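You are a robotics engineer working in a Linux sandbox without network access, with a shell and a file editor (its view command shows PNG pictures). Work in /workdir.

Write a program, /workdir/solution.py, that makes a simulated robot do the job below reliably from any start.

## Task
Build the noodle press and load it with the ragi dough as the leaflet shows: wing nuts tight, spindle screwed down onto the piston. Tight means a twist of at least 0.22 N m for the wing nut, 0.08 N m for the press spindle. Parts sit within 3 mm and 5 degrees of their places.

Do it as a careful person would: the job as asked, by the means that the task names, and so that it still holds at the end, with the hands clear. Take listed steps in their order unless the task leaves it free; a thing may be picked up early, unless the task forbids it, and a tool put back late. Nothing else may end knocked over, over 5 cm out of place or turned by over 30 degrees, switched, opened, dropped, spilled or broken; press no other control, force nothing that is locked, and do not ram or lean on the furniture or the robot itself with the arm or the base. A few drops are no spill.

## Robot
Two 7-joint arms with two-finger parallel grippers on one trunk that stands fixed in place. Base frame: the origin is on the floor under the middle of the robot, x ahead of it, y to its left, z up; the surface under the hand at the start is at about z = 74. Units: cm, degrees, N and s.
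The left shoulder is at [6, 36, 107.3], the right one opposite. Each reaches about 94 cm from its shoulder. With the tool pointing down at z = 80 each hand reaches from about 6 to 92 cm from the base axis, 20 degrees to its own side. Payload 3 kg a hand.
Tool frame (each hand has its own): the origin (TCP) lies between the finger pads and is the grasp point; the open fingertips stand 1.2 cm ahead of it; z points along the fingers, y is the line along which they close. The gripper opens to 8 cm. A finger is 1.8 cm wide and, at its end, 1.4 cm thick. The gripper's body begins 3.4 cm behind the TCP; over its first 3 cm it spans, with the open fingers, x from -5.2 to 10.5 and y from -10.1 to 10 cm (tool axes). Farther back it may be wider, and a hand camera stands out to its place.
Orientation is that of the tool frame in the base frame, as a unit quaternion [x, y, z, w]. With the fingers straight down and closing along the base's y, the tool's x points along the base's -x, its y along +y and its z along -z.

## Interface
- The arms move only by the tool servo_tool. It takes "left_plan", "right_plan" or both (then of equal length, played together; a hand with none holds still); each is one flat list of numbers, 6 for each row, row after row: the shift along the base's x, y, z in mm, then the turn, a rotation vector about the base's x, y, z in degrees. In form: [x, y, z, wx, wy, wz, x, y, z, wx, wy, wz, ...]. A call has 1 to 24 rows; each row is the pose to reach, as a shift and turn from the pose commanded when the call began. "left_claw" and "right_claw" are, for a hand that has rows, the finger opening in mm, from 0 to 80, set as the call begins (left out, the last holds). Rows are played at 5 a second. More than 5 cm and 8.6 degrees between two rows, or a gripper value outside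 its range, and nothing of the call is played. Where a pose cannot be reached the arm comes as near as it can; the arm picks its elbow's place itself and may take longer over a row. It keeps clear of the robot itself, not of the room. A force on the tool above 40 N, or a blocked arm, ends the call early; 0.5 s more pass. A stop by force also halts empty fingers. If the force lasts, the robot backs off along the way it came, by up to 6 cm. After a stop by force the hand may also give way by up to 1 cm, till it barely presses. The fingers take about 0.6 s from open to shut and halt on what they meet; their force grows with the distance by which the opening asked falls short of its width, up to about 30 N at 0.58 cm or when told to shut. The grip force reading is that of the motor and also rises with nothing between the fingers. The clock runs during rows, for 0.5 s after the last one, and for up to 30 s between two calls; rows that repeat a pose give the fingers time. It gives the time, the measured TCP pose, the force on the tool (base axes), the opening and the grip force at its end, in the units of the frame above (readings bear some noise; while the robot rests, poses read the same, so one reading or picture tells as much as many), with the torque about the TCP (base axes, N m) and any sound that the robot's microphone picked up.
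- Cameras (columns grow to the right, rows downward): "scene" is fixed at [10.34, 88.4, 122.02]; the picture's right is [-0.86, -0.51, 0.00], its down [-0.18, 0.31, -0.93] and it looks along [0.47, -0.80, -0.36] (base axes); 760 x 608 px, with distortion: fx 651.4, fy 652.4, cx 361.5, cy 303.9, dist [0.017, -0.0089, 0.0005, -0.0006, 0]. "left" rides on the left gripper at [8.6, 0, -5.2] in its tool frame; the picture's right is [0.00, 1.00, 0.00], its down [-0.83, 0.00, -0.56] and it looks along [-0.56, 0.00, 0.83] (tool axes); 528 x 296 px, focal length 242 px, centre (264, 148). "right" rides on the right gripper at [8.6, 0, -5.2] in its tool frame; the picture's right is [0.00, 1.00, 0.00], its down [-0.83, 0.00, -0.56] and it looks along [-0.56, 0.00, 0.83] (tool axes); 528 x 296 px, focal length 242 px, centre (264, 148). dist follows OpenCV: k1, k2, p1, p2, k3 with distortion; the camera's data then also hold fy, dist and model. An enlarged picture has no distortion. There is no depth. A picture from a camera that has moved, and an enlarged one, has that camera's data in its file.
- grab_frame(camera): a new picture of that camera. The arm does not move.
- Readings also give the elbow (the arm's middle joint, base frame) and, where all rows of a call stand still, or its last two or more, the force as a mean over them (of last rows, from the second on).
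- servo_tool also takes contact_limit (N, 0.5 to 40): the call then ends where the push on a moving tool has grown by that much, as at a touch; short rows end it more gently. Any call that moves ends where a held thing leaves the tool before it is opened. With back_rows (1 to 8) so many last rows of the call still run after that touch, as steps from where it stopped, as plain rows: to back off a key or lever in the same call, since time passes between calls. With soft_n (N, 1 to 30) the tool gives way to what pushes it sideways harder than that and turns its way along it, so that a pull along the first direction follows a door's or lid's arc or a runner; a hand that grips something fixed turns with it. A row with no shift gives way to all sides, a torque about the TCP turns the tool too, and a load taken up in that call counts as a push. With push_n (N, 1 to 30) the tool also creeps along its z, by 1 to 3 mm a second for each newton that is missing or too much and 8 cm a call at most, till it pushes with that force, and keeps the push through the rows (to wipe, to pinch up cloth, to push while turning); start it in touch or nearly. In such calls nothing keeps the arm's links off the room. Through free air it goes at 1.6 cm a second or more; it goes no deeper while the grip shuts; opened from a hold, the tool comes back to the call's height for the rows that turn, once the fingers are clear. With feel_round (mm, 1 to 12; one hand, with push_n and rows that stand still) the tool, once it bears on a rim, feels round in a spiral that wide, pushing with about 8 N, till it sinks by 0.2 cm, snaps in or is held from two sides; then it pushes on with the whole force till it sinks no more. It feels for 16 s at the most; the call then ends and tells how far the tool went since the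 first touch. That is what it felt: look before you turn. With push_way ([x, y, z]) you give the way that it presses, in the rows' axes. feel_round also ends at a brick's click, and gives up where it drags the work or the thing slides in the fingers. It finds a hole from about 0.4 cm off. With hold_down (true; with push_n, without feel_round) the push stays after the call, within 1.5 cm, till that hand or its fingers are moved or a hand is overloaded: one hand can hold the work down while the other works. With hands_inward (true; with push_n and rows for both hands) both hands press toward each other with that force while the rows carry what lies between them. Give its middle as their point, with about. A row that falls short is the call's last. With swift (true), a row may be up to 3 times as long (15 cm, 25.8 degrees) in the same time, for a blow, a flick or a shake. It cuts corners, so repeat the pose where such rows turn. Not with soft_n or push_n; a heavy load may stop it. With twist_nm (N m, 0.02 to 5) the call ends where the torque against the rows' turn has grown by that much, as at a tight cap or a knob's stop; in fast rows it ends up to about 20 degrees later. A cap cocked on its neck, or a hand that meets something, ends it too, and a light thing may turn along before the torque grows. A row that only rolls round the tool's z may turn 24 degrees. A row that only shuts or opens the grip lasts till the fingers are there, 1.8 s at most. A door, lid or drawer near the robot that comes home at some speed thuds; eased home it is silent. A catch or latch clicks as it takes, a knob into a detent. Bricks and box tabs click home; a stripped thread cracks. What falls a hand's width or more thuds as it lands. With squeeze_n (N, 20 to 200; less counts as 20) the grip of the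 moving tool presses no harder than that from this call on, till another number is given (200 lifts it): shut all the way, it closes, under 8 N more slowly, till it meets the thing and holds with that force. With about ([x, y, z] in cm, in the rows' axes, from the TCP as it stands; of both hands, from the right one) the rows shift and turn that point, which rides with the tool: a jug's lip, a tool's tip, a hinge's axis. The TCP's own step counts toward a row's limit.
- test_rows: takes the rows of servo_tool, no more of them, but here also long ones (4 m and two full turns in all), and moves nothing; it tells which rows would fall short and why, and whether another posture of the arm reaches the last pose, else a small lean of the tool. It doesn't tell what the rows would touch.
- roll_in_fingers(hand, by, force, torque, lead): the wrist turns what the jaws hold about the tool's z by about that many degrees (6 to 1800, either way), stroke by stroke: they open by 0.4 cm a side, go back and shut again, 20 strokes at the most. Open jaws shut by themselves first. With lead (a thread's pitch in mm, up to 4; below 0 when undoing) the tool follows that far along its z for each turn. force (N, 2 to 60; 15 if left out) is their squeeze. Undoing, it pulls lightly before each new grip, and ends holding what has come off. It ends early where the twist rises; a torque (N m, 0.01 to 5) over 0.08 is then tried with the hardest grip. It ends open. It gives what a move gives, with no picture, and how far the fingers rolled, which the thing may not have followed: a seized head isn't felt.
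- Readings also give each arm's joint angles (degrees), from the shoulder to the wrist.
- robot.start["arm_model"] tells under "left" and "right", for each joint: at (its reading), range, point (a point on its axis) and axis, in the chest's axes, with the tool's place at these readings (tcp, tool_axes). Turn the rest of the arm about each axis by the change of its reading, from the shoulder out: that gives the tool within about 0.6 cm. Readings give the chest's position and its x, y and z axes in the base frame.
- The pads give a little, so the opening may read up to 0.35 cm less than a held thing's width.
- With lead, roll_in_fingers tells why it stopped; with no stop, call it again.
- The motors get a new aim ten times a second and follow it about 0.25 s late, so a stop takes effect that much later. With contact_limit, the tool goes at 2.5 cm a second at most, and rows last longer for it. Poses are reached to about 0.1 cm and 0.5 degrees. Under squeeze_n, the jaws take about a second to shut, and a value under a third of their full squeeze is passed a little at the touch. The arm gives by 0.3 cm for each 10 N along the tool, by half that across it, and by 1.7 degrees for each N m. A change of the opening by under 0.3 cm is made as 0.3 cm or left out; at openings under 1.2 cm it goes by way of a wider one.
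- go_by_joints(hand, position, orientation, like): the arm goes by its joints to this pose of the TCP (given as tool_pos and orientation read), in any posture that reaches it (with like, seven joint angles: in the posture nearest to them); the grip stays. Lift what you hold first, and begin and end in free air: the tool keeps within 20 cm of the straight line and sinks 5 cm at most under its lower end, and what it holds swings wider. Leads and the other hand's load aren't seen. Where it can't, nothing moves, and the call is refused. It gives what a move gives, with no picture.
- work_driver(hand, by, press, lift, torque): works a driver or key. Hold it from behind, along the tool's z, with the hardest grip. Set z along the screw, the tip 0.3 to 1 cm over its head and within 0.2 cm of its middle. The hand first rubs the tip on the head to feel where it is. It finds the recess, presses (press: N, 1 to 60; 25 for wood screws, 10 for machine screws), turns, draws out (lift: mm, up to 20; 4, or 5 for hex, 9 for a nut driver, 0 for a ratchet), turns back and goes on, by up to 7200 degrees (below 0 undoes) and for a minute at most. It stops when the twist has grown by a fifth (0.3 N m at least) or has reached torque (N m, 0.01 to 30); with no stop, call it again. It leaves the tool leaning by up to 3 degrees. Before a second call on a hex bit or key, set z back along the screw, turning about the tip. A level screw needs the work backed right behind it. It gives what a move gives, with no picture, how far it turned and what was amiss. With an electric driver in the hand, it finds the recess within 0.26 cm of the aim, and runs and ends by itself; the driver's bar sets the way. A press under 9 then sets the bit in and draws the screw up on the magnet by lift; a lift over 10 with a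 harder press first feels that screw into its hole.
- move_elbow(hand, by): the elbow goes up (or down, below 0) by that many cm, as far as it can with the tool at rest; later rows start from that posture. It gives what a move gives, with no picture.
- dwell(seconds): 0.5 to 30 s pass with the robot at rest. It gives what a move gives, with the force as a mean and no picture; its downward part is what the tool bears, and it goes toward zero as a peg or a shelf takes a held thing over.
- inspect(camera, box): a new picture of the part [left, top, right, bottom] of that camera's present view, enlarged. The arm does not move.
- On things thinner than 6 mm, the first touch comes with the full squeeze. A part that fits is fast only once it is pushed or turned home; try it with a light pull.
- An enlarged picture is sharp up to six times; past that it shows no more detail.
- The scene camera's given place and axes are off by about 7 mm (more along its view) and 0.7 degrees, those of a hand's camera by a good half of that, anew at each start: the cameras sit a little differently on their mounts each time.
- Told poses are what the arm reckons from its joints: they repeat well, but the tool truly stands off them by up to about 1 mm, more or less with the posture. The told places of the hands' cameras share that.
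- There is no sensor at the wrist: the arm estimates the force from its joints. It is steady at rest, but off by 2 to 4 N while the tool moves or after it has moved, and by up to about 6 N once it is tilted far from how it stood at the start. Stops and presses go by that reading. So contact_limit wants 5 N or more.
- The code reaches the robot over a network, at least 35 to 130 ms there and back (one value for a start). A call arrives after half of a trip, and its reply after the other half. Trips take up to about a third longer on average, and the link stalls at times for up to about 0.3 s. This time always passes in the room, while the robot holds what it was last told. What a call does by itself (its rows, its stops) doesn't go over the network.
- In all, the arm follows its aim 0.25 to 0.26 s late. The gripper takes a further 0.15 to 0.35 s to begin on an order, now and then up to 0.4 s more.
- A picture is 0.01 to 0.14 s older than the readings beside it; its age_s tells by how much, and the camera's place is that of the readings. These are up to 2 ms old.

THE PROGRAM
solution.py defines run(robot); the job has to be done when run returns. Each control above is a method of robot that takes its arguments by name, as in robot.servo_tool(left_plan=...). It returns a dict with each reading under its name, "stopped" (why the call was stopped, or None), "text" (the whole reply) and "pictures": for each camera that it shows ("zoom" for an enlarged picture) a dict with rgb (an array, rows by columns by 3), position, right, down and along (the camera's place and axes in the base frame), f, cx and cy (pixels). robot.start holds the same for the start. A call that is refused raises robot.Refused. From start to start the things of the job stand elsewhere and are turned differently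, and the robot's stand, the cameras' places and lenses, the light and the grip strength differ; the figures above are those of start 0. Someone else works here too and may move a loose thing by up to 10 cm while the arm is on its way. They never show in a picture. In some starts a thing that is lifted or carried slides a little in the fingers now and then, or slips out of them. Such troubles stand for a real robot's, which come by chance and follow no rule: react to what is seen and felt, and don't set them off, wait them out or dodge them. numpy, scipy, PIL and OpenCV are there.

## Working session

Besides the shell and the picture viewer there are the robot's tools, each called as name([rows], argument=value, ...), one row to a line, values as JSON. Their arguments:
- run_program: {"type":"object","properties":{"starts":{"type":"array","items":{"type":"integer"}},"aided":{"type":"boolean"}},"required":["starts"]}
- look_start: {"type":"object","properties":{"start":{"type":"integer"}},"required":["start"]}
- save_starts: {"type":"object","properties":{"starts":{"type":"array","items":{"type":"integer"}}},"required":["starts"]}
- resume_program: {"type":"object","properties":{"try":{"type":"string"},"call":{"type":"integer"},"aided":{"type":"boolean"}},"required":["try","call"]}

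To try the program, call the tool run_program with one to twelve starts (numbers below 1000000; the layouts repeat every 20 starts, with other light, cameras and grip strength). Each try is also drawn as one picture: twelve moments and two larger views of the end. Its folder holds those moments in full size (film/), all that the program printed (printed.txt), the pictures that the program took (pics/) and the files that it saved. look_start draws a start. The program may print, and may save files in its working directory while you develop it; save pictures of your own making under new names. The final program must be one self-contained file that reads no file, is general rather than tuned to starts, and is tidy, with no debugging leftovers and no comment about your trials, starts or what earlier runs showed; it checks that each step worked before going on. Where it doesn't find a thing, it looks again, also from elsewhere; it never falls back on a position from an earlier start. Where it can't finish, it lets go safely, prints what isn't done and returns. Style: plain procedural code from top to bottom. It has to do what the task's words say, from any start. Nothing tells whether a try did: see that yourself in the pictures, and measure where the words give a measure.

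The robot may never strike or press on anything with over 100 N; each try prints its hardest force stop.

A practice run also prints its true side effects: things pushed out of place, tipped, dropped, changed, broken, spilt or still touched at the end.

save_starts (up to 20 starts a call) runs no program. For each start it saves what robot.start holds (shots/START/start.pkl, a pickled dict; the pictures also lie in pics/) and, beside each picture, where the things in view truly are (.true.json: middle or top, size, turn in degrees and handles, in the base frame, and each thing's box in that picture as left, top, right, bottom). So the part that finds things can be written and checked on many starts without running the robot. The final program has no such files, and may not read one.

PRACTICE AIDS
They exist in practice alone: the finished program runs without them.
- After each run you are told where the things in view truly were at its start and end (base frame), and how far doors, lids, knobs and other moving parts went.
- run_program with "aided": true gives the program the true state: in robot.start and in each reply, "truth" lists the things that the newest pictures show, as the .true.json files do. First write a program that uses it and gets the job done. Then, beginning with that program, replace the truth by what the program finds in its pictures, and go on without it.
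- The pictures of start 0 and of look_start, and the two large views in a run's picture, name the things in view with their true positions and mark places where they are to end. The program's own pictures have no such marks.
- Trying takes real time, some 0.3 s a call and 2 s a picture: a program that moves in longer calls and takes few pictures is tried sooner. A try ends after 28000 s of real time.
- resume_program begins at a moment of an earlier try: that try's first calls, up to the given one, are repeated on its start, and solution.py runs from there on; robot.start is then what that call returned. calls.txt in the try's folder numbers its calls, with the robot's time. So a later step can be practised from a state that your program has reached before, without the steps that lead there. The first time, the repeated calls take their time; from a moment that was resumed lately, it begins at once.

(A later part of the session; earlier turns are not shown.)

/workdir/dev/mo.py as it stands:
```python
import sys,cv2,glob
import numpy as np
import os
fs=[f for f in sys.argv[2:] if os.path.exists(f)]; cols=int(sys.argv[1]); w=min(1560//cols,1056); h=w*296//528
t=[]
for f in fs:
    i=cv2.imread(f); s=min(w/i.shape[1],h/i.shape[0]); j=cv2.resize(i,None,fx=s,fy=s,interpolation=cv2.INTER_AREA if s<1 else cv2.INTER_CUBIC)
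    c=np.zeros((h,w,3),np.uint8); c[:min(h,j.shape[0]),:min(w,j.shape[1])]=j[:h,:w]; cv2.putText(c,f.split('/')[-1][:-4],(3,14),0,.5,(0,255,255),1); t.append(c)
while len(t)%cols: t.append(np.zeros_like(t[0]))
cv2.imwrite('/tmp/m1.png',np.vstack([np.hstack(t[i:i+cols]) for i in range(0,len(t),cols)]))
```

```bash
cd /workdir && ls runs/081_start227/film; awk '$2>1560' runs/081_start227/calls.txt | awk '{printf "%s:%s:%s ", $1,$2,substr($4,1,2)} END{print ""}' | fold -w 200; ls runs/081_start227/pics | grep png | sort -n | tail -130 | tr '\n' ' '
```

```text
00_0s.png
01_43s.png
02_90s.png
03_230s.png
04_357s.png
05_550s.png
06_753s.png
07_929s.png
08_1145s.png
09_1567s.png
10_1931s.png
11_2359s.png
1034:1560.6:se 1035:1564.3:se 1036:1565.9:se 1037:1566.8:se 1038:1569.1:se 1039:1570.1:se 1040:1572.1:se 1041:1575.3:se 1042:1577.1:se 1043:1577.9:se 1044:1580.1:se 1045:1581.1:se 1046:1583.0:se 1047:
1587.8:se 1048:1589.4:se 1049:1590.2:se 1050:1592.4:se 1051:1593.4:se 1052:1595.4:se 1053:1600.6:se 1054:1602.5:se 1055:1603.3:se 1056:1605.5:se 1057:1606.5:se 1058:1608.5:se 1059:1611.0:se 1060:1612.
1:dw 1061:1613.2:dw 1062:1614.3:dw 1063:1615.1:se 1064:1616.2:dw 1065:1617.3:dw 1066:1618.5:dw 1067:1619.3:se 1068:1620.4:dw 1069:1621.5:dw 1070:1622.6:dw 1071:1623.4:se 1072:1624.5:dw 1073:1625.6:dw 
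1074:1626.8:dw 1075:1627.6:se 1076:1628.7:dw 1077:1629.8:dw 1078:1630.9:dw 1079:1632.5:se 1080:1633.7:se 1081:1635.1:se 1082:1636.8:se 1083:1639.8:go 1084:1640.0:te 1085:1640.1:te 1086:1642.5:se 1087:
1643.5:se 1088:1643.6:in 1089:1646.4:se 1090:1646.5:in 1091:1648.6:se 1092:1650.2:se 1093:1650.3:in 1094:1651.9:se 1095:1652.0:in 1096:1657.4:se 1097:1659.0:se 1098:1660.0:se 1099:1660.2:in 1100:1660.
7:gr 1101:1660.8:in 1102:1662.0:se 1103:1664.1:se 1104:1666.2:se 1105:1667.3:se 1106:1670.9:se 1107:1674.5:se 1108:1676.3:se 1109:1681.4:se 1110:1684.6:se 1111:1685.6:se 1112:1685.7:in 1113:1686.2:gr 
1114:1686.3:in 1115:1687.5:se 1116:1690.0:se 1117:1691.8:se 1118:1692.8:se 1119:1696.4:se 1120:1700.0:se 1121:1702.5:se 1122:1707.7:se 1123:1710.9:se 1124:1711.9:se 1125:1712.0:in 1126:1712.5:gr 1127:
1712.7:in 1128:1714.0:se 1129:1716.3:se 1130:1718.2:se 1131:1719.2:se 1132:1722.9:se 1133:1726.5:se 1134:1728.7:se 1135:1733.8:se 1136:1737.1:se 1137:1738.1:se 1138:1738.2:in 1139:1738.7:gr 1140:1738.
8:in 1141:1740.0:se 1142:1741.7:se 1143:1743.5:se 1144:1744.5:se 1145:1748.2:se 1146:1751.8:se 1147:1753.8:se 1148:1753.9:te 1149:1759.2:se 1150:1762.2:se 1151:1763.2:se 1152:1763.3:in 1153:1763.7:in 
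1154:1765.2:se 1155:1766.7:se 1156:1768.3:se 1157:1771.9:se 1158:1775.5:se 1159:1779.1:se 1160:1780.6:se 1161:1782.3:se 1162:1785.9:se 1163:1789.5:se 1164:1793.1:se 1165:1794.7:se 1166:1796.4:se 1167:
1797.8:se 1168:1798.8:se 1169:1798.9:in 1170:1799.4:in 1171:1800.4:se 1172:1802.7:se 1173:1804.8:se 1174:1806.2:se 1175:1807.6:se 1176:1808.8:se 1177:1810.8:se 1178:1813.0:go 1179:1814.8:se 1180:1815.
8:se 1181:1816.0:in 1182:1818.4:se 1183:1819.4:se 1184:1819.5:in 1185:1820.5:se 1186:1824.0:go 1187:1825.3:se 1188:1826.3:se 1189:1826.4:in 1190:1833.8:se 1191:1834.8:se 1192:1834.9:in 1193:1837.6:se 
1194:1838.6:se 1195:1838.7:in 1196:1842.5:se 1197:1843.6:se 1198:1843.7:in 1199:1846.1:se 1200:1847.1:se 1201:1847.2:in 1202:1849.0:te 1203:1849.1:te 1204:1853.3:se 1205:1854.3:se 1206:1854.4:in 1207:
1857.1:se 1208:1857.2:in 1209:1859.4:se 1210:1861.0:se 1211:1861.1:in 1212:1862.3:se 1213:1862.5:in 1214:1866.3:se 1215:1867.3:se 1216:1867.4:in 1217:1867.6:in 1218:1868.6:se 1219:1871.4:se 1220:1872.
8:se 1221:1874.3:se 1222:1875.5:se 1223:1875.6:te 1224:1875.7:te 1225:1879.9:se 1226:1881.0:se 1227:1881.1:in 1228:1883.0:se 1229:1884.6:go 1230:1887.0:se 1231:1888.0:se 1232:1888.2:in 1233:1890.8:se 
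1234:1891.8:se 1235:1891.9:in 1236:1895.9:se 1237:1896.9:se 1238:1897.0:in 1239:1899.5:se 1240:1900.5:se 1241:1900.6:in 1242:1911.0:te 1243:1911.1:te 1244:1915.0:se 1245:1916.6:se 1246:1916.7:in 1247:
1919.4:se 1248:1919.5:in 1249:1921.5:se 1250:1923.1:se 1251:1923.2:in 1252:1924.4:se 1253:1924.5:in 1254:1928.2:se 1255:1929.3:se 1256:1929.4:in 1257:1929.5:in 1258:1930.5:se 1259:1933.3:se 1260:1934.
8:se 1261:1936.4:se 1262:1937.6:se 1263:1937.7:te 1264:1937.8:te 1265:1941.9:se 1266:1942.9:se 1267:1943.0:in 1268:1945.3:se 1269:1946.3:se 1270:1946.4:in 1271:1949.0:se 1272:1950.0:se 1273:1950.2:in 
1274:1954.0:se 1275:1955.0:se 1276:1955.1:in 1277:1957.6:se 1278:1958.6:se 1279:1958.7:in 1280:1960.8:te 1281:1961.0:te 1282:1964.0:se 1283:1965.0:se 1284:1965.1:in 1285:1967.8:se 1286:1967.9:in 1287:
1969.8:se 1288:1971.4:se 1289:1971.5:in 1290:1972.8:se 1291:1972.9:in 1292:1976.2:se 1293:1977.2:se 1294:1977.3:in 1295:1979.1:se 1296:1981.1:se 1297:1982.7:se 1298:1983.9:se 1299:1984.3:te 1300:1984.
4:te 1301:1986.2:se 1302:1987.2:se 1303:1987.3:in 1304:1990.0:se 1305:1990.2:in 1306:1992.0:se 1307:1993.7:se 1308:1993.8:in 1309:1995.0:se 1310:1995.1:in 1311:1999.4:se 1312:2000.4:se 1313:2000.5:in 
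1314:2000.7:in 1315:2001.7:se 1316:2004.5:se 1317:2005.9:se 1318:2007.6:se 1319:2008.8:se 1320:2008.9:te 1321:2009.0:te 1322:2013.4:se 1323:2014.5:se 1324:2014.6:in 1325:2017.1:se 1326:2018.1:se 1327:
2018.2:in 1328:2020.8:se 1329:2021.9:se 1330:2022.0:in 1331:2025.8:se 1332:2026.8:se 1333:2026.9:in 1334:2029.4:se 1335:2030.4:se 1336:2030.5:in 1337:2033.7:se 1338:2036.0:go 1339:2036.1:te 1340:2036.
2:te 1341:2039.4:se 1342:2040.4:se 1343:2040.5:in 1344:2043.3:se 1345:2043.4:in 1346:2045.3:se 1347:2046.9:se 1348:2047.0:in 1349:2048.2:se 1350:2048.3:in 1351:2050.2:se 1352:2051.2:se 1353:2051.3:in 
1354:2053.1:se 1355:2055.2:se 1356:2056.9:se 1357:2058.5:se 1358:2059.7:se 1359:2060.2:te 1360:2060.3:te 1361:2061.8:se 1362:2062.8:se 1363:2062.9:in 1364:2065.6:se 1365:2065.7:in 1366:2067.6:se 1367:
2069.2:se 1368:2069.3:in 1369:2070.6:se 1370:2070.7:in 1371:2072.9:se 1372:2073.9:se 1373:2074.1:in 1374:2075.9:se 1375:2077.8:se 1376:2079.2:se 1377:2080.5:se 1378:2080.9:te 1379:2081.1:te 1380:2086.
1:se 1381:2087.9:se 1382:2088.9:se 1383:2089.1:in 1384:2091.8:se 1385:2091.9:in 1386:2094.4:se 1387:2100.4:go 1388:2102.5:se 1389:2103.5:se 1390:2103.6:in 1391:2107.4:se 1392:2108.4:se 1393:2108.6:in 
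1394:2111.0:se 1395:2112.0:se 1396:2112.1:in 1397:2117.3:te 1398:2117.5:te 1399:2123.1:se 1400:2124.5:se 1401:2125.5:se 1402:2125.7:in 1403:2128.4:se 1404:2128.5:in 1405:2133.6:se 1406:2136.6:se 1407:
2137.6:se 1408:2137.8:in 1409:2141.6:se 1410:2142.6:se 1411:2142.7:in 1412:2145.2:se 1413:2146.2:se 1414:2146.3:in 1415:2152.7:se 1416:2155.3:go 1417:2156.3:se 1418:2160.3:go 1419:2163.2:se 1420:2164.
2:se 1421:2164.3:in 1422:2165.9:se 1423:2167.0:se 1424:2167.1:in 1425:2168.5:se 1426:2169.5:se 1427:2169.6:in 1428:2171.1:se 1429:2172.1:se 1430:2172.2:in 1431:2173.2:se 1432:2175.3:go 1433:2176.7:se 
1434:2177.7:se 1435:2177.8:in 1436:2179.3:se 1437:2180.3:se 1438:2180.4:in 1439:2181.8:se 1440:2182.8:se 1441:2182.9:in 1442:2184.6:se 1443:2185.6:se 1444:2185.7:in 1445:2186.7:se 1446:2189.5:go 1447:
2191.8:se 1448:2192.8:se 1449:2192.9:in 1450:2193.9:se 1451:2195.8:go 1452:2197.4:se 1453:2198.4:se 1454:2198.5:in 1455:2199.9:se 1456:2200.9:se 1457:2201.0:in 1458:2202.5:se 1459:2203.5:se 1460:2203.
6:in 1461:2204.6:se 1462:2206.5:go 1463:2207.9:se 1464:2208.9:se 1465:2209.0:in 1466:2210.4:se 1467:2211.4:se 1468:2211.6:in 1469:2213.0:se 1470:2214.0:se 1471:2214.1:in 1472:2215.8:se 1473:2216.8:se 
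1474:2216.9:in 1475:2228.2:se 1476:2230.4:go 1477:2232.2:se 1478:2233.2:se 1479:2233.3:in 1480:2237.2:se 1481:2238.2:se 1482:2238.3:in 1483:2240.7:se 1484:2241.8:se 1485:2241.9:in 1486:2248.3:se 1487:
2249.4:se 1488:2249.5:in 1489:2252.1:se 1490:2253.1:se 1491:2253.2:in 1492:2257.1:se 1493:2258.1:se 1494:2258.2:in 1495:2260.7:se 1496:2261.7:se 1497:2261.8:in 1498:2277.1:se 1499:2278.1:se 1500:2278.
2:in 1501:2280.9:se 1502:2281.9:se 1503:2282.0:in 1504:2285.8:se 1505:2286.9:se 1506:2287.0:in 1507:2289.4:se 1508:2290.4:se 1509:2290.5:in 1510:2305.4:se 1511:2307.3:go 1512:2308.9:se 1513:2309.9:se 
1514:2310.0:in 1515:2312.6:se 1516:2313.7:se 1517:2313.8:in 1518:2317.6:se 1519:2318.6:se 1520:2318.7:in 1521:2321.2:se 1522:2322.2:se 1523:2322.3:in 1524:2329.0:se 1525:2331.8:go 1526:2334.2:se 1527:
2335.2:se 1528:2335.3:in 1529:2338.0:se 1530:2339.0:se 1531:2339.1:in 1532:2343.0:se 1533:2344.0:se 1534:2344.1:in 1535:2346.5:se 1536:2347.5:se 1537:2347.7:in 1538:2356.4:se 1539:2358.8:go 
1011_zoom.png 1013_zoom.png 1017_zoom.png 1028_zoom.png 1030_zoom.png 1033_zoom.png 1035_zoom.png 1039_zoom.png 1040_left.png 1041_zoom.png 1152_zoom.png 1154_zoom.png 1158_zoom.png 1160_zoom.png 1164_zoom.png 1165_left.png 1166_zoom.png 1177_zoom.png 1178_left.png 1179_zoom.png 1190_zoom.png 1191_left.png 1192_zoom.png 1204_zoom.png 1205_left.png 1206_zoom.png 1218_zoom.png 1219_zoom.png 1235_zoom.png 1236_zoom.png 1247_zoom.png 1250_zoom.png 1255_zoom.png 1259_zoom.png 1262_zoom.png 1265_zoom.png 1268_zoom.png 1273_zoom.png 1275_zoom.png 1278_zoom.png 1280_zoom.png 1283_zoom.png 1284_zoom.png 1294_zoom.png 1299_zoom.png 1302_zoom.png 1305_zoom.png 1308_zoom.png 1313_zoom.png 1315_zoom.png 1318_zoom.png 1320_zoom.png 1323_zoom.png 1324_zoom.png 1335_zoom.png 1338_zoom.png 1341_zoom.png 1344_zoom.png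 1347_zoom.png 1352_zoom.png 1354_zoom.png 1357_zoom.png 1359_zoom.png 1362_zoom.png 1371_zoom.png 1373_zoom.png 1376_zoom.png 1378_zoom.png 1381_zoom.png 1382_zoom.png 1392_zoom.png 1395_zoom.png 1398_zoom.png 1401_zoom.png 1404_zoom.png 1412_zoom.png 1414_zoom.png 1417_zoom.png 1419_zoom.png 1422_zoom.png 1432_zoom.png 1434_zoom.png 1437_zoom.png 1439_zoom.png 1442_zoom.png 1452_zoom.png 1454_zoom.png 1459_zoom.png 1462_zoom.png 1465_zoom.png 1471_zoom.png 1473_zoom.png 1477_zoom.png 1481_zoom.png 1484_zoom.png 1491_zoom.png 1494_zoom.png 1497_zoom.png 1500_zoom.png 1505_zoom.png 1508_zoom.png 1511_zoom.png 1514_zoom.png 1519_zoom.png 1524_zoom.png 1527_zoom.png 1530_zoom.png 1535_zoom.png 1538_zoom.png 1541_zoom.png 1544_zoom.png 1549_zoom.png 1552_zoom.png 1555_zoom.png 1558_zoom.png 1561_zoom.png 1565_zoom.png 1568_zoom.png 1571_zoom.png 1574_zoom.png 1577_zoom.png 1580_zoom.png 1585_zoom.png 1588_zoom.png 1591_zoom.png 1594_zoom.png 1599_zoom.png 1602_zoom.png 1605_zoom.png 1608_zoom.png 
```

```bash
cd /workdir && cat src/g_grip.py
```

```text
# ---------------------------------------------------------------- choosing grips

# For parts gripped from above across their axis: the height of the grip and their width there.
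ACROSS = {"leg": (5.0, 2.3), "sleeve": (5.5, 1.8), "barrel": (5.6, 5.46), "die": (1.6, 4.72), "dough": (2.7, 3.84),
          "piston": (3.0, 1.56), "head plate": (2.15, 3.4)}
# For parts that lie on their side: the same, and how far from upright they may be let go.
SIDEWAYS = {"leg": (4.5, 2.3, 0), "sleeve": (5.2, 1.8, 0), "barrel": (4.6, 5.46, 0), "dough": (2.0, 3.84, 10),
            "piston": (2.3, 1.56, 26), "wing nut": (1.55, 4.14, 26), "spindle": (5.3, 1.4, 0)}
REVERSIBLE = ("leg", "sleeve", "dough")
SYMMETRY = {"cradle": 120, "head plate": 120, "wing nut": 180, "spindle": 180}
PLAY = 1.6


def grips(kind):
    """The tool poses, in a part's own frame, in which it goes into the press, each with the width between the pads."""
    if kind in ACROSS:
        height, width = ACROSS[kind]
        return [(pointing_down((0, 0, height), yaw), width) for yaw in range(0, SYMMETRY.get(kind, 15), 15)]
    if kind == "dish":
        return [(shift(4.78, 0, 2.25) @ turn(y=24) @ pointing_down((0, 0, 0), side), 0.3) for side in (90, -90)]
    if kind == "cradle":
        return [(turn(z=a) @ pointing_down((3.4, 0, 1.38), side), 1.2) for a in (45, 60, 75) for side in (90, -90)]
    if kind == "wing nut":
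        return [(pointing_down((0, 0, 1.55), 0), 1.76)]
    return [(pointing_down((0, 0, SPINDLE_BAR + 0.3), 0), 1.96)]


def alike(kind, pose):
    """All the poses in which a part looks as it does in this one."""
    return [pose @ turn(z=a) for a in range(0, 360, SYMMETRY.get(kind, 15))]


def reversed_pose(kind, pose):
    return pose @ shift(z=2 * SHAPES[kind]["middle"][2]) @ turn(x=180)


def stood(pose, short=0.0):
    """The pose, turned the shortest way until its z axis is this far from pointing up."""
    angle = np.degrees(np.arccos(np.clip(pose[2, 2], -1, 1))) - short
    return shift(*pose[:3, 3]) @ turn(*unit(np.cross(pose[:3, 2], UP)) * angle) @ shift(*-pose[:3, 3]) @ pose


def rested(kind, pose, spot):
    """The pose, shifted to rest on the table with its middle over a spot. An upright spindle rests in its block."""
    corners = apply(pose, np.vstack([solid["corners"] for solid in SHAPES[kind]["solids"]]))
    floor = state["table"] + (SOCKET if kind == "spindle" and lean(pose) < 45 else 0)
    return shift(*(spot - middle_of(kind, pose)[:2]), floor - corners[:, 2].min()) @ pose


def merit(hand, pose, opening, cloud):
    """How good a tool pose is: its clearance, less for a stretched arm or a wrist turned far. Below zero it won't do."""
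    if not reachable(hand, pose) or not reachable(hand, raised(pose, TRAVEL), 1):
        return -1.0
    room = clearance(hand, pose, HAND_BODY + fingers(opening), cloud) - 0.15
    ahead = wrap(heading(pose[:3, 1]) - 90 - heading(pose[:3, 3] - SHOULDERS[hand]))
    ease = (1 - abs(ahead) / 720) * np.clip((spare_reach(hand, pose) - 1.5) / 7, 0.05, 1)
    return room if room < 0 else min(room, 1.5) * ease


def best_pose(hand, poses, opening, cloud):
    return max(((merit(hand, pose, opening, cloud), pose) for pose in poses), key=first, default=(-1.0, None))


def route(kind, place, seat, cloud):
    """The best way to take an upright part straight to its seat: hand, tool poses at both ends and width. Or None."""
    options = []
    for hand in HANDS:
        for grip, width in grips(kind):
            near, start = best_pose(hand, [pose @ grip for pose in alike(kind, place)], width + PLAY, cloud)
            ends = [shift(z=0.6) @ raised(pose @ grip, LOWEST.get(kind, 0)) for pose in alike(kind, seat)]
            far, end = best_pose(hand, ends, width + 1, cloud) if near > 0 else (-1, None)
            options.append((min(near, far) * (near + far + 4), hand, start, end, width))
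    best = max(options, key=first)
    return best[1:] if best[0] > 0 else None


def finger_height(pose, opening):
    return min(apply(pose, solid["corners"])[:, 2].min() for solid in fingers(opening)) - state["table"]


def side_grips(kind, pose):
    """Grips on a part that lies or leans: a cost, the tool pose, the width, and the part with its upper end named."""
    height, width, _ = SIDEWAYS[kind]
    length = 1.45 if kind == "wing nut" else 2 * SHAPES[kind]["middle"][2]
    ends = [pose, reversed_pose(kind, pose)] if kind in REVERSIBLE else [pose]
    pinches = [(abs(roll) / 30, end, height, yaw, roll, width)
               for end in ends for yaw in (0, 180) for roll in ((0,) if kind == "wing nut" else (0, 18, -18))]
    if length < 8 - PLAY and kind != "dough":
        pinches += [(0.5 + abs(skew) / 50, pose, length / 2, yaw + skew, 0, length + abs(skew) / 40)
                    for yaw in (90, -90) for skew in (0, 14, -14, 28, -28) if abs(skew) * length < 100]
    for cost, end, level, yaw, roll, span in pinches:
        over = pointing_down(apply(end, [0, 0, level]), heading(end[:3, 2]) + yaw) @ turn(x=roll)
        for tilt, back in product((0, -13, 13, -23, 23, -37, 37, -46, 46), (0.3, 0.7)):
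            start = over @ turn(y=tilt) @ shift(z=-back)
            lift = max(0.0, 0.15 - finger_height(start, span + PLAY))
            if lift + back < 0.95:
                yield cost + abs(tilt) / 500 + (back - 0.3) / 2, shift(z=lift) @ start, span, end


def holds(kind, pose):
    """Ways to take a part and set it down again: a cost, the tool pose, the width, and how the part is let go."""
    if pose[2, 2] > 0.8:
        return [(abs(tilt) / 40, shift(z=abs(tilt) / 90) @ same @ grip @ turn(y=tilt), width, 0, pose)
                for grip, width in grips(kind) for same in alike(kind, pose) for tilt in (0, -14, 14, -26, 26, 40)]
    if kind not in SIDEWAYS:
        return []
    return [(cost + (2 if short == 90 else short / 100), start, width, short, end)
            for cost, start, width, end in side_grips(kind, pose)
            for short in (0, 10, 18, 26, 90) if short == 90 or short <= SIDEWAYS[kind][2] and width == SIDEWAYS[kind][1]]


def free_spots(thing, cloud):
    """Places on the table, the best first: roomy, far from its edge, near the thing and in easy reach."""
    spots = np.array(list(product(np.arange(*WORK_AREA[:2], 1.5), np.arange(*WORK_AREA[2:], 1.5))))
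    spots = spots[outside(spots) < 0]
    room = cKDTree(cloud[:, :2]).query(spots)[0] - SHAPES[thing["kind"]]["radius"]
    reach = np.linalg.norm(spots - SHOULDERS[HANDS[int(the("base")["pose"][1, 3] < 0)]][:2], axis=1)
    cost = (0.3 * np.maximum(np.abs(reach - 56), 14) + 0.15 * np.linalg.norm(spots - thing["pose"][:2, 3], axis=1)
            - np.minimum(np.minimum(room, 9), 4 - outside(spots)))
    chosen = []
    for i in np.argsort(cost):
        if room[i] > 1.5 and all(np.linalg.norm(spots[i] - spot) > 5 for spot in chosen):
            chosen.append(spots[i])
    return chosen[:30]


def resting_place(hand, thing, grip, lie, width, seat=None):
    """The tool pose that sets a part down, tilted as it is in lie, where it can be taken on to its seat. Or None."""
    kind, around = thing["kind"], cloud_of(others_than(thing))
    upright = lean(lie) < 45
    for spot in [the("block")["pose"][:2, 3]] if kind == "spindle" and upright else free_spots(thing, around):
        parts = [rested(kind, turn(z=yaw) @ lie, spot) for yaw in range(0, 360, 20)]
        parts = [part for part in parts if upright or abs(wrap(heading(part[:3, 2]) - 180)) < 30]
        good, end = best_pose(hand, [part @ inverse(grip) for part in parts], width + PLAY, around)
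        if good > 0.05 and (seat is None or (route(kind, stood(end @ grip), seat, around) if upright
                                             else any(takes(kind, end @ grip, around, 45, 0.4)))):
            return end
    return None


def fits_table(kind, grip, lie, width):
    """Whether a hand stays off the table, and off the part itself, when it sets down a part that is tilted so."""
    end = rested(kind, lie, np.zeros(2)) @ inverse(grip)
    return (apply(end, HAND_CORNERS)[:, 2].min() > state["table"] and finger_height(end, width) > 0.02
            and apply(end, [0, 0, -20.7])[2] > state["table"] + 8
            and gap_to(HAND_BODY[0], apply(grip, CLOUDS[kind])).min() > 0.2)


def takes(kind, pose, cloud, flattest=90, least=0.0):
    """The holds on a part that a hand has room for: a cost, hand, tool pose, width, grip and how the part is let go."""
    for cost, start, width, short, part in sorted(holds(kind, pose), key=first):
        grip, lie = inverse(start) @ part, stood(part, short)
        cost += max(0.0, lean(lie @ inverse(grip)) - 55) / 100
        for hand in HANDS if short <= flattest and fits_table(kind, grip, lie, width) else ():
            good = merit(hand, start, width + PLAY, cloud)
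            if good > least:
                yield cost - min(good, 0.6) + (hand != state["working"]) / 100, hand, start, width, grip, lie


def relay(thing, seat):
    """A way to set a part down, upright if it can be, where it is easier to take: hand, tool poses and width. Or None."""
    options = islice(takes(thing["kind"], thing["pose"], cloud_of(apart_from(thing))), 40)
    for cost, hand, start, width, grip, lie in sorted(options, key=first):
        end = resting_place(hand, thing, grip, lie, width, seat)
        if end is not None:
            trace('relay',thing["kind"],hand,'cost %.2f lean %.0f tool %.0f>%.0f width %.1f'%(cost,lean(lie),lean(start),lean(end),width),start[:3,3],end[:3,3]) #D
            thing["pose"] = start @ grip
            return hand, start, end, width
    return None


def way_out(thing):
    """A way to draw a part, under the shut fingertips, to where it can be taken: hand, tool pose and shift. Or None."""
    kind, around = thing["kind"], cloud_of(others_than(thing))
    points, nearest = apply(thing["pose"], CLOUDS[kind]), cKDTree(around).query
    top = points[points[:, 2] > points[:, 2].max() - 0.15].mean(0)
    pressed = rested(kind, stood(thing["pose"], 90), top[:2]) if thing["pose"][2, 2] < 0 else thing["pose"]
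    poses = [pointing_down(top, yaw, tilt) @ shift(0.8 * np.sign(tilt), 0, -1.2)
             for yaw, tilt in product(range(0, 360, 15), (0, 12, -12, 24, -24, 36, 48))]
    starts = [(merit(hand, pose, 0, around) * (1 - lean(pose) / 70), hand, pose) for hand in HANDS for pose in poses]
    starts = [start[1:] for start in sorted(starts, key=first, reverse=True)[:30] if start[0] > 0]
    offsets = [turn(z=way)[:3, 0] * length for way in range(0, 360, 15) for length in (4, 7, 10, 14, 19)]
    offsets = [offset for offset in offsets if outside((top + offset)[:2]) < max(2, outside(top[:2]) - 3)]
    for offset in sorted(offsets, key=lambda offset: 0.3 * np.linalg.norm(offset) - nearest(top + offset)[0]):
        steps = [offset * t for t in np.linspace(0, 1, 2 + int(np.linalg.norm(offset) / 2))]
        gaps = [nearest(points + step)[0].min() for step in steps]
        for hand, pose in starts if min(gaps[1:]) > min(gaps[0], 0.8) else ():
            if all(merit(hand, shift(*step) @ pose, 0, around) > 0 for step in steps[::-1]):
                if any(takes(kind, shift(*offset) @ pressed, around, 90, 0.4)):
                    return hand, pose, offset
                break
    return None
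```

```bash
cd /workdir && P=runs/081_start227/pics; python dev/mo.py 5 $P/1152_zoom.png $P/1160_zoom.png $P/1164_zoom.png $P/1165_left.png $P/1166_zoom.png $P/1177_zoom.png $P/1178_left.png $P/1179_zoom.png $P/1190_zoom.png $P/1191_left.png $P/1192_zoom.png $P/1204_zoom.png $P/1205_left.png $P/1206_zoom.png $P/1218_zoom.png $P/1219_zoom.png $P/1235_zoom.png $P/1236_zoom.png $P/1247_zoom.png $P/1250_zoom.png $P/1255_zoom.png $P/1259_zoom.png $P/1262_zoom.png $P/1265_zoom.png $P/1268_zoom.png
```

```text
(no output)
```

View /tmp/m1.png

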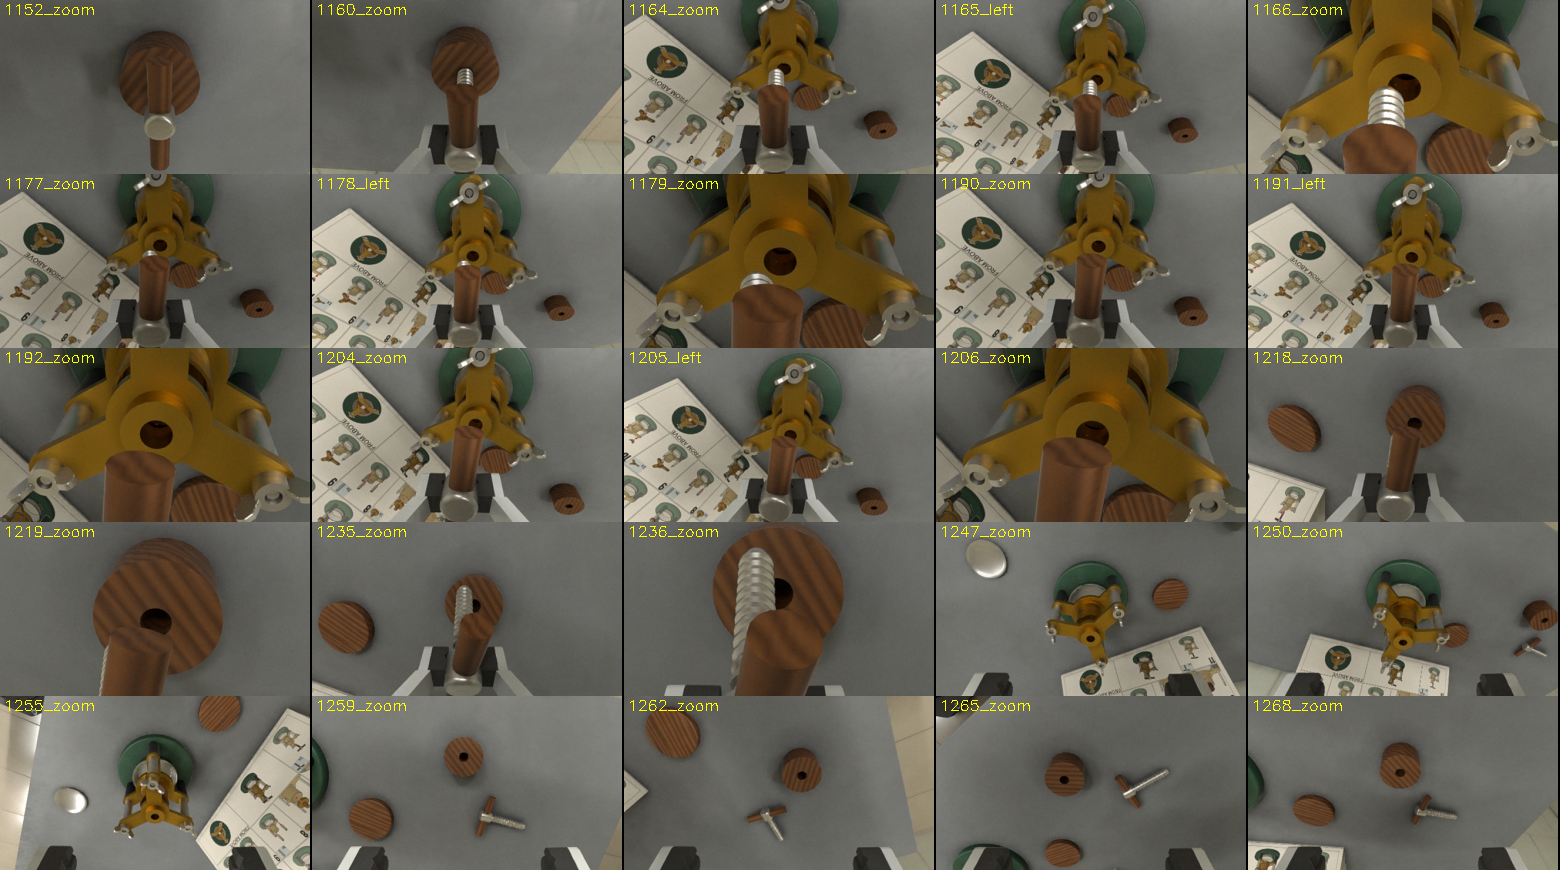

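```bash
cd /workdir && sed -n 1,470p src/h_steps.py | grep -v '#D$'
```

```text
# ---------------------------------------------------------------- finding parts again

def close_up(hand, kind, pose):
    return photograph(hand, middle_of(kind, pose), 2 * SHAPES[kind]["radius"] + 2)


def views_of(point, away, angles):
    """Pictures of a point from these (yaw, slant) angles, each by a hand that gets there, the working one first."""
    cloud = cloud_of(state["things"])
    for yaw, slant in angles:
        for hand in sorted(HANDS, key=lambda hand: hand != state["working"]):
            pose = viewpoint(point, away, heading(point - SHOULDERS[hand]) + yaw, slant)
            apart = np.linalg.norm((pose[:3, 3] - SHOULDERS[HANDS[hand == "left"]])[:2]) > 32
            if apart and reachable(hand, pose) and clearance(hand, pose, HAND_BODY + fingers(8), cloud) > 1.5:
                travel(hand, pose, opening=8)
                yield photograph(hand, point, 0.85 * away)
                break


def times_missed(thing, pose):
    return sum(not differs(pose, old, 0.6, 20) for old in thing["missed"])


def spot(thing, pictures, limits):
    """The likeliest pose of a part in pictures, with the share of its edges that were matched."""
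    kind, best = thing["kind"], (0.0, None)
    others = [other for other in others_than(thing) if other["kind"] != HOLDERS.get(kind)]
    for search in (find, find_leaning):
        if best[0] < 0.7 and (search is find or len(pictures) < 8):
            found = [(share - 0.1 * times_missed(thing, pose), pose)
                     for share, pose in search(pictures, kind, others, limits)
                     if outside(pose[:2, 3]) < 14 and not on_leaflet(kind, pose, 0.3)]
            best = max([best, *found], key=first)
    return best


def look_round(thing, place):
    """Looks for a part round a level place, from several sides. Gives its likeliest pose, with the share matched."""
    point = np.r_[place, state["table"]]
    pictures = list(views_of(point, 38, ((0, 12), (50, 30), (-50, 30), (0, 38))))
    return spot(thing, pictures, (place[0] - 15, place[0] + 15, place[1] - 17, place[1] + 17))


def look_for(thing):
    """Finds a part that isn't where it was: near there, all over the table, on other things. Says whether it did."""
    kind = thing["kind"]
    perches = [the(other)["pose"][:2, 3] for other in ("base", *HOLDERS.values())]
    best = look_round(thing, thing["pose"][:2, 3])
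    for offset in (0, 12, -12):
        if best[0] > 0.62:
            break
        share, pose = spot(thing, survey(offset), WORK_AREA)
        places = [pose[:2, 3]] if share > 0.3 else []
        for place in places + perches * (offset == 0):
            if best[0] <= 0.62:
                best = max(best, look_round(thing, place), key=first)
    share, pose = best
    if share < 0.45:
        return False
    thing["pose"] = reversed_pose(kind, pose) if kind in REVERSIBLE and pose[2, 2] < -0.5 else pose
    if kind in HOLDERS and lean(pose) < 5 and abs(pose[2, 3] - state["table"] - RESTS[kind][0][0][2, 3]) < 0.25:
        the(HOLDERS[kind])["pose"] = shift(*pose[:2, 3], state["table"])
    return True


def found_elsewhere(thing):
    """Looks anew for a part that may have been mistaken or moved. Says whether it lies elsewhere."""
    known = middle_of(thing["kind"], thing["pose"])
    thing["missed"].append(thing["pose"])
    return look_for(thing) and np.linalg.norm(middle_of(thing["kind"], thing["pose"]) - known) > 1


def sight(hand, thing, reach):
    """Fits a loose part anew from where the hand is. Says whether it was there."""
    kind, known = thing["kind"], thing["pose"]
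    picture = close_up(hand, kind, known)
    starts = [known, slid([picture], SHAPES[kind], known, reach)]
    pose, share = max((refined([picture], kind, start, others_than(thing), 0.25) for start in starts), key=share_of)
    ragged = kind == "spindle" and lean(known) > 45
    if share < (0.42 if ragged else 0.6) or share < 0.85 and not has_colour(picture, kind, pose):
        thing["missed"].append(known)
        return False
    if kind not in SYMMETRY:
        pose = shift(*pose[:3, 3] - known[:3, 3]) @ aligned(known, pose[:3, 2] if lean(known) > 30 else known[:3, 2])
    ray = middle_of(kind, pose) - camera(picture)[:3, 3]
    thing["pose"] = shift(*ray * (middle_of(kind, known) - middle_of(kind, pose))[2] / ray[2]) @ pose
    return True


# ---------------------------------------------------------------- carrying parts

def let_go(hand, opening, rise):
    set_fingers(hand, opening)
    state["held"] = None
    move(hand, shift(z=rise) @ aim(hand), step=2)


def sight_held(hand):
    """Fits the held part to a new picture, as it may have slid or turned. Gives its pose and the share matched."""
    kind, grip, frame = state["held"]["kind"], state["grip"], tool(hand)
    picture = close_up(hand, kind, frame @ grip)
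    form, freedom = SHAPES[kind], np.array([0.02, 0.1, 0.2, 2, 2, 2])
    if kind == "dough":
        form, freedom = PINCHED_DOUGH, freedom * [1, 0.3, 1, 0.1, 0.1, 0.1]
        grip = shift(*grip[:3, 3]) @ aligned(turn(x=180), grip[:3, 2])
    around = standing() + solids_of([the("block")])
    pose, share = fit([picture], form, frame @ grip, freedom, 0.4, frame, around)
    if share < 0.8:
        slides = np.arange(0, 1.5, 0.1)[:, None] * (frame[:3, :3] @ unit(-frame[2, :3] * [1, 0, 1]))
        spins = range(-20, 21, 2) if kind in SYMMETRY else [0]
        starts = [best_shift([picture], form, frame @ turn(y=pivot) @ grip @ turn(z=spin), slides, 0.1)
                  for pivot in (0, -5, 5, -11, 11) for spin in spins]
        sides = np.arange(-0.4, 0.41, 0.05)[:, None] * frame[:3, 1]
        rolled = [best_shift([picture], form, frame @ turn(x=angle) @ grip, sides, 0.1)
                  for angle in range(-8, 9, 2) if kind in THREADS]
        for start, _ in sorted(starts, key=share_of)[-4:] + sorted(rolled, key=share_of)[-3:]:
            other, more = fit([picture], form, start, freedom * [2, 1, 1, 2, 2, 2], 0.3, frame, around)
            more -= 0.05 + 0.08 * np.linalg.norm(middle_of(kind, other) - middle_of(kind, frame @ grip))
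            if more > max(share, 0.6):
                pose, share = other, more
    return pose, share if kind != "dough" or has_colour(picture, kind, pose) else 0.0


def still_held(hand):
    """Looks how the part now sits in the fingers. Says whether it is still there; if not, the hand draws back."""
    thing = state["held"]
    felt = gap(hand) > 0.15 and (thing["kind"] == "dough" or state["reading"][hand + "_finger_force"] > 8)
    pose, share = sight_held(hand) if felt else (None, 0.0)
    if pose is None or thing["kind"] == "dough" and share < 0.5:
        lost_at = middle_of(thing["kind"], tool(hand) @ state["grip"])
        thing["pose"] = shift(*lost_at[:2] - thing["pose"][:2, 3]) @ thing["pose"]
        let_go(hand, gap(hand) + 1, 4)
        return False
    state["grip"] = inverse(tool(hand)) @ pose
    return True


def pinch(hand, width):
    """Closes on something soft in short steps, and no farther than it takes to feel it."""
    for opening in width - np.array([0.28, 0.33, 0.38]):
        for more in (0.7, 0.34, 0):
            set_fingers(hand, opening + more)
        squeezes = [command("dwell", seconds=0.5)[hand + "_finger_force"] for _ in range(4)]
        if np.mean(squeezes) > 0.6:
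            break


def come_near(hand, thing, start, opening):
    """Brings the fingers just over a part, sighting it on the way. Gives the start pose, moved with it, or None."""
    grip = inverse(start) @ thing["pose"]
    travel(hand, shift(z=7) @ start, opening=opening)
    if sight(hand, thing, 0.9):
        move(hand, shift(z=2.5) @ thing["pose"] @ inverse(grip), step=2, contact_limit=12)
        if sight(hand, thing, 0.3):
            return thing["pose"] @ inverse(grip)
    if times_missed(thing, thing["pose"]) > 1:
        state["beyond"].append((hand, start))
    return None


def draw_out(thing):
    """Draws a part that no grip fits over the table to a roomier spot. Says whether there was a way to try."""
    on_table = cloud_of([thing])[:, 2].min() < state["table"] + 0.5
    plan = way_out(thing) if on_table and thing["kind"] != "dough" else None
    if plan is None:
        return False
    hand, start, offset = plan
    goal = come_near(hand, thing, start, 0) if confirmed(hand, start, shift(*offset) @ start) else None
    if goal is not None:
        move(hand, shift(z=0.5) @ goal, step=1, contact_limit=8)
        move(hand, shift(z=-0.8) @ goal, step=0.15, contact_limit=6)
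        move(hand, shift(*offset) @ aim(hand), step=1.5, push_n=7, push_way=[0, 0, -1])
        state["aim"][hand] = None
        move(hand, shift(z=5) @ aim(hand), step=2)
        thing["pose"] = shift(*offset) @ thing["pose"]
    return look_for(thing)


def pick(hand, thing, start, width):
    """Takes a part with the tool at this pose and lifts it. Says whether it did."""
    goal = come_near(hand, thing, start, width + PLAY)
    if goal is None:
        return False
    lower(hand, goal, 0.5, (8, 12))
    if differs(tool(hand), goal, 0.3, 3):
        state["beyond"].append((hand, start))
        return False
    state.update(held=thing, grip=inverse(tool(hand)) @ thing["pose"], width=width)
    if thing["kind"] == "dough":
        pinch(hand, width)
    else:
        set_fingers(hand, 0)
    if not still_held(hand):
        return False
    move(hand, shift(z=3) @ aim(hand), step=1.5)
    return still_held(hand)


def carry(hand, target):
    """Takes the held part to where the tool is at the target. Says whether it got there in the fingers."""
    for _ in range(3):
        stopped = travel(hand, target, load=apply(state["grip"], CLOUDS[state["held"]["kind"]]))
        if stopped:
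            set_fingers(hand, None)
        if not still_held(hand):
            return False
        if not stopped:
            return True
    state["beyond"].append((hand, shift(z=-3) @ target))
    return False


def lined_up(seat, end):
    """The tool pose, turned much as the end pose is, that has the held part at a seat."""
    kind, grip = state["held"]["kind"], state["grip"]
    if kind in SYMMETRY:
        poses = alike(kind, seat)
    else:
        poses = [shift(*seat[:3, 3] - (end @ grip)[:3, 3]) @ aligned(end @ grip, seat[:3, 2])]
    ends = [pose @ inverse(grip) for pose in poses]
    return min(ends, key=lambda pose: np.linalg.norm(rotation_vector(inverse(end) @ pose)))


def lower(hand, target, step, limits):
    """Lowers the tool to a pose, trying again more firmly after a stop. Says whether it came within 0.3 cm."""
    for limit in limits:
        if not move(hand, target, step=step, contact_limit=limit):
            break
    return tool(hand)[2, 3] < target[2, 3] + 0.3


def wiggle(hand, goal):
    """Bears lightly on what stopped the held part and feels round the goal's axis for the way down."""
    level = tool(hand)[2, 3]
    centre = shift(z=level - 0.25 - goal[2, 3]) @ goal
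    for radius in (0.06, 0.12, 0.2):
        play(hand, [shift(*point) @ centre for point in circle(radius)[::2]] + [centre])
        if tool(hand)[2, 3] < level - 0.17:
            break


def thread_down(hand, bottom, entry):
    """Lowers the held part through an opening that it meets with the tool at this height. Says whether it went in."""
    inside = raised(bottom, entry - 1.6 - state["table"])
    for attempt in range(3):
        if attempt:
            wiggle(hand, bottom)
        if lower(hand, inside, 0.2, (8, 11)) and lower(hand, bottom, 0.6, (10, 14)):
            return True
    return False


def into_block(hand, end):
    """Stands the held spindle in its block, with the tool turned much as the end pose is. Says whether it did."""
    block, planned = the("block"), end @ state["grip"]
    depth = 2 * SHAPES["block"]["middle"][2] - SOCKET
    for _ in range(3):
        if not carry(hand, shift(z=depth + 1.5) @ lined_up(planned, end)):
            return False
        picture = close_up(hand, "block", block["pose"])
        block["pose"], _ = fit([picture], SHAPES["block"], block["pose"], [0.4, 0.4, 0.03, 0.03, 0.03, 0.03], 0.5,
                               blockers=[(SHAPES["spindle"], tool(hand) @ state["grip"])])
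        planned = shift(*(block["pose"] - planned)[:2, 3]) @ planned
        goal = lined_up(planned, end)
        move(hand, shift(z=depth + 0.4) @ goal)
        if thread_down(hand, shift(z=0.1) @ goal, goal[2, 3] + depth):
            return True
    return False


def onto_table(hand, end):
    """Lowers the held part till it stands on the table, much as the end pose has it. Says whether it did."""
    planned = end @ state["grip"]
    if not carry(hand, shift(z=3) @ end):
        return False
    goal = lined_up(planned, end)
    move(hand, shift(z=0.6) @ goal, step=1.5, contact_limit=10)
    if state["held"]["kind"] == "dough":
        return lower(hand, goal, 0.3, (6,))
    for limit in (6, 9):
        move(hand, shift(z=-0.7) @ goal, step=0.15, contact_limit=limit)
        if tool(hand)[2, 3] < goal[2, 3] + 0.15:
            break
    return tool(hand)[2, 3] < goal[2, 3] + 0.6


def set_down(hand, end):
    """Sets the held part down, much as the end pose has it, and lets it go. Says whether it did."""
    thing = state["held"]
    kind, upright = thing["kind"], lean(end @ state["grip"]) < 45
    if not (into_block if kind == "spindle" and upright else onto_table)(hand, end):
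        state["beyond"].append((hand, end))
        return False
    pose = tool(hand) @ state["grip"]
    pose = stood(pose) if upright else pose
    thing["pose"] = rested(kind, pose, middle_of(kind, pose)[:2])
    let_go(hand, state["width"] + PLAY, 4)
    return True


def put_back(hand):
    """Frees a hand of the part that it still holds: at a free spot if it can, else on what is under it."""
    thing = state["held"]
    shorts = {0, SIDEWAYS[thing["kind"]][2], 90} if thing["kind"] in SIDEWAYS else {0}
    for _ in range(6):
        now = tool(hand) @ state["grip"]
        lies = [stood(now, short) for short in sorted(shorts, key=lambda short: abs(short - lean(now)))]
        fitting = [lie for lie in lies if fits_table(thing["kind"], state["grip"], lie, state["width"])]
        ends = (resting_place(hand, thing, state["grip"], lie, state["width"]) for lie in fitting + lies[:1])
        end = next((end for end in ends if end is not None), None)
        if end is None:
            break
        if confirmed(hand, end):
            set_down(hand, end)
        if not state["held"]:
            return
    lower(hand, shift(z=state["table"] + 1.3 - aim(hand)[2, 3]) @ aim(hand), 0.6, (6,))
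    thing["pose"] = tool(hand) @ state["grip"]
    let_go(hand, state["width"] + PLAY, 5)


# ---------------------------------------------------------------- putting parts into the press

def standing():
    """The shapes and poses of the press as far as it is built, as they hide what is behind them."""
    return [(BARREL_WALL if thing["kind"] == "barrel" else SHAPES[thing["kind"]], thing["pose"])
            for thing in state["things"] if "place" in thing]


def note_press(pose):
    """Takes the base, and all that is built on it, to stand at this pose."""
    level = shift(*pose[:2, 3], the("base")["pose"][2, 3]) @ turn(z=heading(pose[:3, 0]))
    for thing in state["things"]:
        if "place" in thing:
            thing["pose"] = level @ thing["place"]


def search_press(pictures, guess, sweep):
    """Fits the press, as far as it is built, from a guess that is a little off and turned by up to sweep."""
    built = [thing for thing in state["things"] if "place" in thing and thing["kind"] not in (*FILLING, *THREADS)]
    form = shape(*(placed(solid, thing["place"]) for thing in built for solid in SHAPES[thing["kind"]]["solids"]))
    nudges = np.array([(x, y, 0) for x, y in product(np.linspace(-0.6, 0.6, 9), repeat=2)])
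    turned = [best_shift(pictures, form, guess @ turn(z=yaw), nudges, 0.15) for yaw in np.arange(-sweep, sweep + 1, 2.0)]
    return max((fit(pictures, form, pose, [0.5, 0.5, 0.1, 0.05, 0.05, 3], 0.3)
                for pose, _ in sorted(turned, key=share_of)[-3:]), key=share_of)


def sight_press(hand, point):
    """Fits the press anew from where the hand is, most closely round a point. Gives its pose, or None if it has moved."""
    known, load = the("base")["pose"], (SHAPES[state["held"]["kind"]], tool(hand) @ state["grip"])
    guide = the("head plate" if state["held"]["kind"] == "spindle" else "base")
    pictures = [photograph(hand), photograph(hand, point, 8)]
    for picture in pictures:
        picture["blockers"].append(load)
    pose, share = known, 0.0
    for offset in ((0, 0), (0.2, 0), (-0.2, 0), (0, 0.2), (0, -0.2), None):
        if share < 0.75:
            note_press(shift(*offset) @ known if offset else search_press(pictures, known, 8)[0])
            seen, more = fit(pictures, SHAPES[guide["kind"]], guide["pose"], [0.15, 0.15, 0.04, 0.03, 0.03, 0.5], 0.25,
                             blockers=[item for item in standing() if item[1] is not guide["pose"]])
            pose, share = max((pose, share), (seen @ inverse(guide["place"]), more), key=share_of)
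    note_press(pose)
    return pose if share > 0.4 else None


def look_for_press():
    """Finds the press again after it may have been moved."""
    known = the("base")["pose"]
    pictures = list(views_of(known[:3, 3] + [0, 0, 6], 44, ((0, 30), (45, 35), (-45, 35))))
    pose, share = search_press(pictures, known, 8)
    if share < 0.6:
        rough = slid(pictures, DISC, slid(pictures, DISC, known, 12), 1.5)
        rough = fit(pictures, DISC, rough, [1, 1, 0.1, 0.1, 0.1, 0.01])[0]
        pose, share = max((pose, share), search_press(pictures, rough, 60), key=share_of)
    note_press(pose)


def line_up(hand, place, end):
    """Brings the held part just over its place. Gives the tool pose that seats it, or None."""
    base, rise = the("base")["pose"], ENTRY[state["held"]["kind"]] - place[2, 3]
    if not carry(hand, shift(z=rise + 1.5) @ lined_up(base @ place, end)):
        return None
    base = sight_press(hand, apply(base @ place, [0, 0, rise]))
    if base is None:
        return None
    goal = lined_up(base @ place, end)
    move(hand, shift(z=rise + 0.4) @ goal)
    return goal


def centre_in_mouth(hand):
    """Shifts the held part into the very middle of the barrel's mouth, so that it falls clear of the wall."""
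    kind, barrel, part = state["held"]["kind"], the("barrel")["pose"] @ shift(z=6), tool(hand) @ state["grip"]
    picture = photograph(hand, barrel[:3, 3], 8)
    if kind == "die":
        part, _ = fit([picture], SHAPES[kind], part, [0.3, 0.3, 0.3, 1, 1, 1], 0.25,
                      blockers=[(BARREL_WALL, the("barrel")["pose"])])
    seen, share = fit([picture], SHAPES["barrel"], the("barrel")["pose"], [0.3] * 6, 0.25, barrel,
                      [(SHAPES[kind], part), (SHAPES["cradle"], the("cradle")["pose"])])
    offset = (apply(seen, [0, 0, 6]) - middle_of(kind, part))[:2]
    goal = tool(hand)[:2, 3] + offset * (share > 0.65 and np.linalg.norm(offset) < 0.4)
    if kind == "dough":
        goal -= DOUGH_BULGE * tool(hand)[:2, 0]
    for _ in range(10):
        if np.linalg.norm(goal - tool(hand)[:2, 3]) > 0.04:
            play(hand, [shift(*0.6 * (goal - tool(hand)[:2, 3])) @ aim(hand)] * 2)


def rock_down(hand, goal):
    """Bears on the held head plate and turns it to and fro, till no arm of it is caught on the step in a rod."""
    for angle in (1, 2, 2, 3, 3, 4):
        play(hand, [shift(z=-0.1) @ goal @ turn(z=way * angle) for way in (1, 1, -1, -1, 0, 0)])
        if tool(hand)[2, 3] < goal[2, 3] + 0.15 and lean(sight_held(hand)[0]) < 1:
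            break


def insert(hand, place, end):
    """Lowers the held part into its place and lets it go. Says whether it did."""
    kind = state["held"]["kind"]
    for _ in range(3):
        goal = line_up(hand, place, end)
        if goal is None:
            return False
        if thread_down(hand, raised(shift(z=0.05) @ goal, LOWEST.get(kind, 0)), goal[2, 3] + ENTRY[kind] - place[2, 3]):
            if kind in FILLING:
                centre_in_mouth(hand)
            if kind == "head plate":
                rock_down(hand, goal)
            let_go(hand, state["width"] + 1, state["table"] + ROD_TOP + 5 - tool(hand)[2, 3])
            return True
    return False


# ---------------------------------------------------------------- screwing parts in

# For threaded parts: the pitch, the twist to reach in N m, and how wide and how high the fingers
# go to get past the handle.
THREADS = {"wing nut": (0.125, 0.45, 5.4, 0.0), "spindle": (0.5, 0.3, 3.8, 2.2)}


def twist(hand):
    return state["reading"][hand + "_wrist_torque"][2]


def roll(hand, angle, sink, step, **options):
    """Turns the tool clockwise about its own axis while it sinks. Gives why it was stopped, or None."""
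    start, count = aim(hand), int(np.ceil(abs(angle) / step))
    poses = [shift(z=-sink * t) @ start @ turn(z=angle * t) for t in np.arange(1, count + 1) / count]
```

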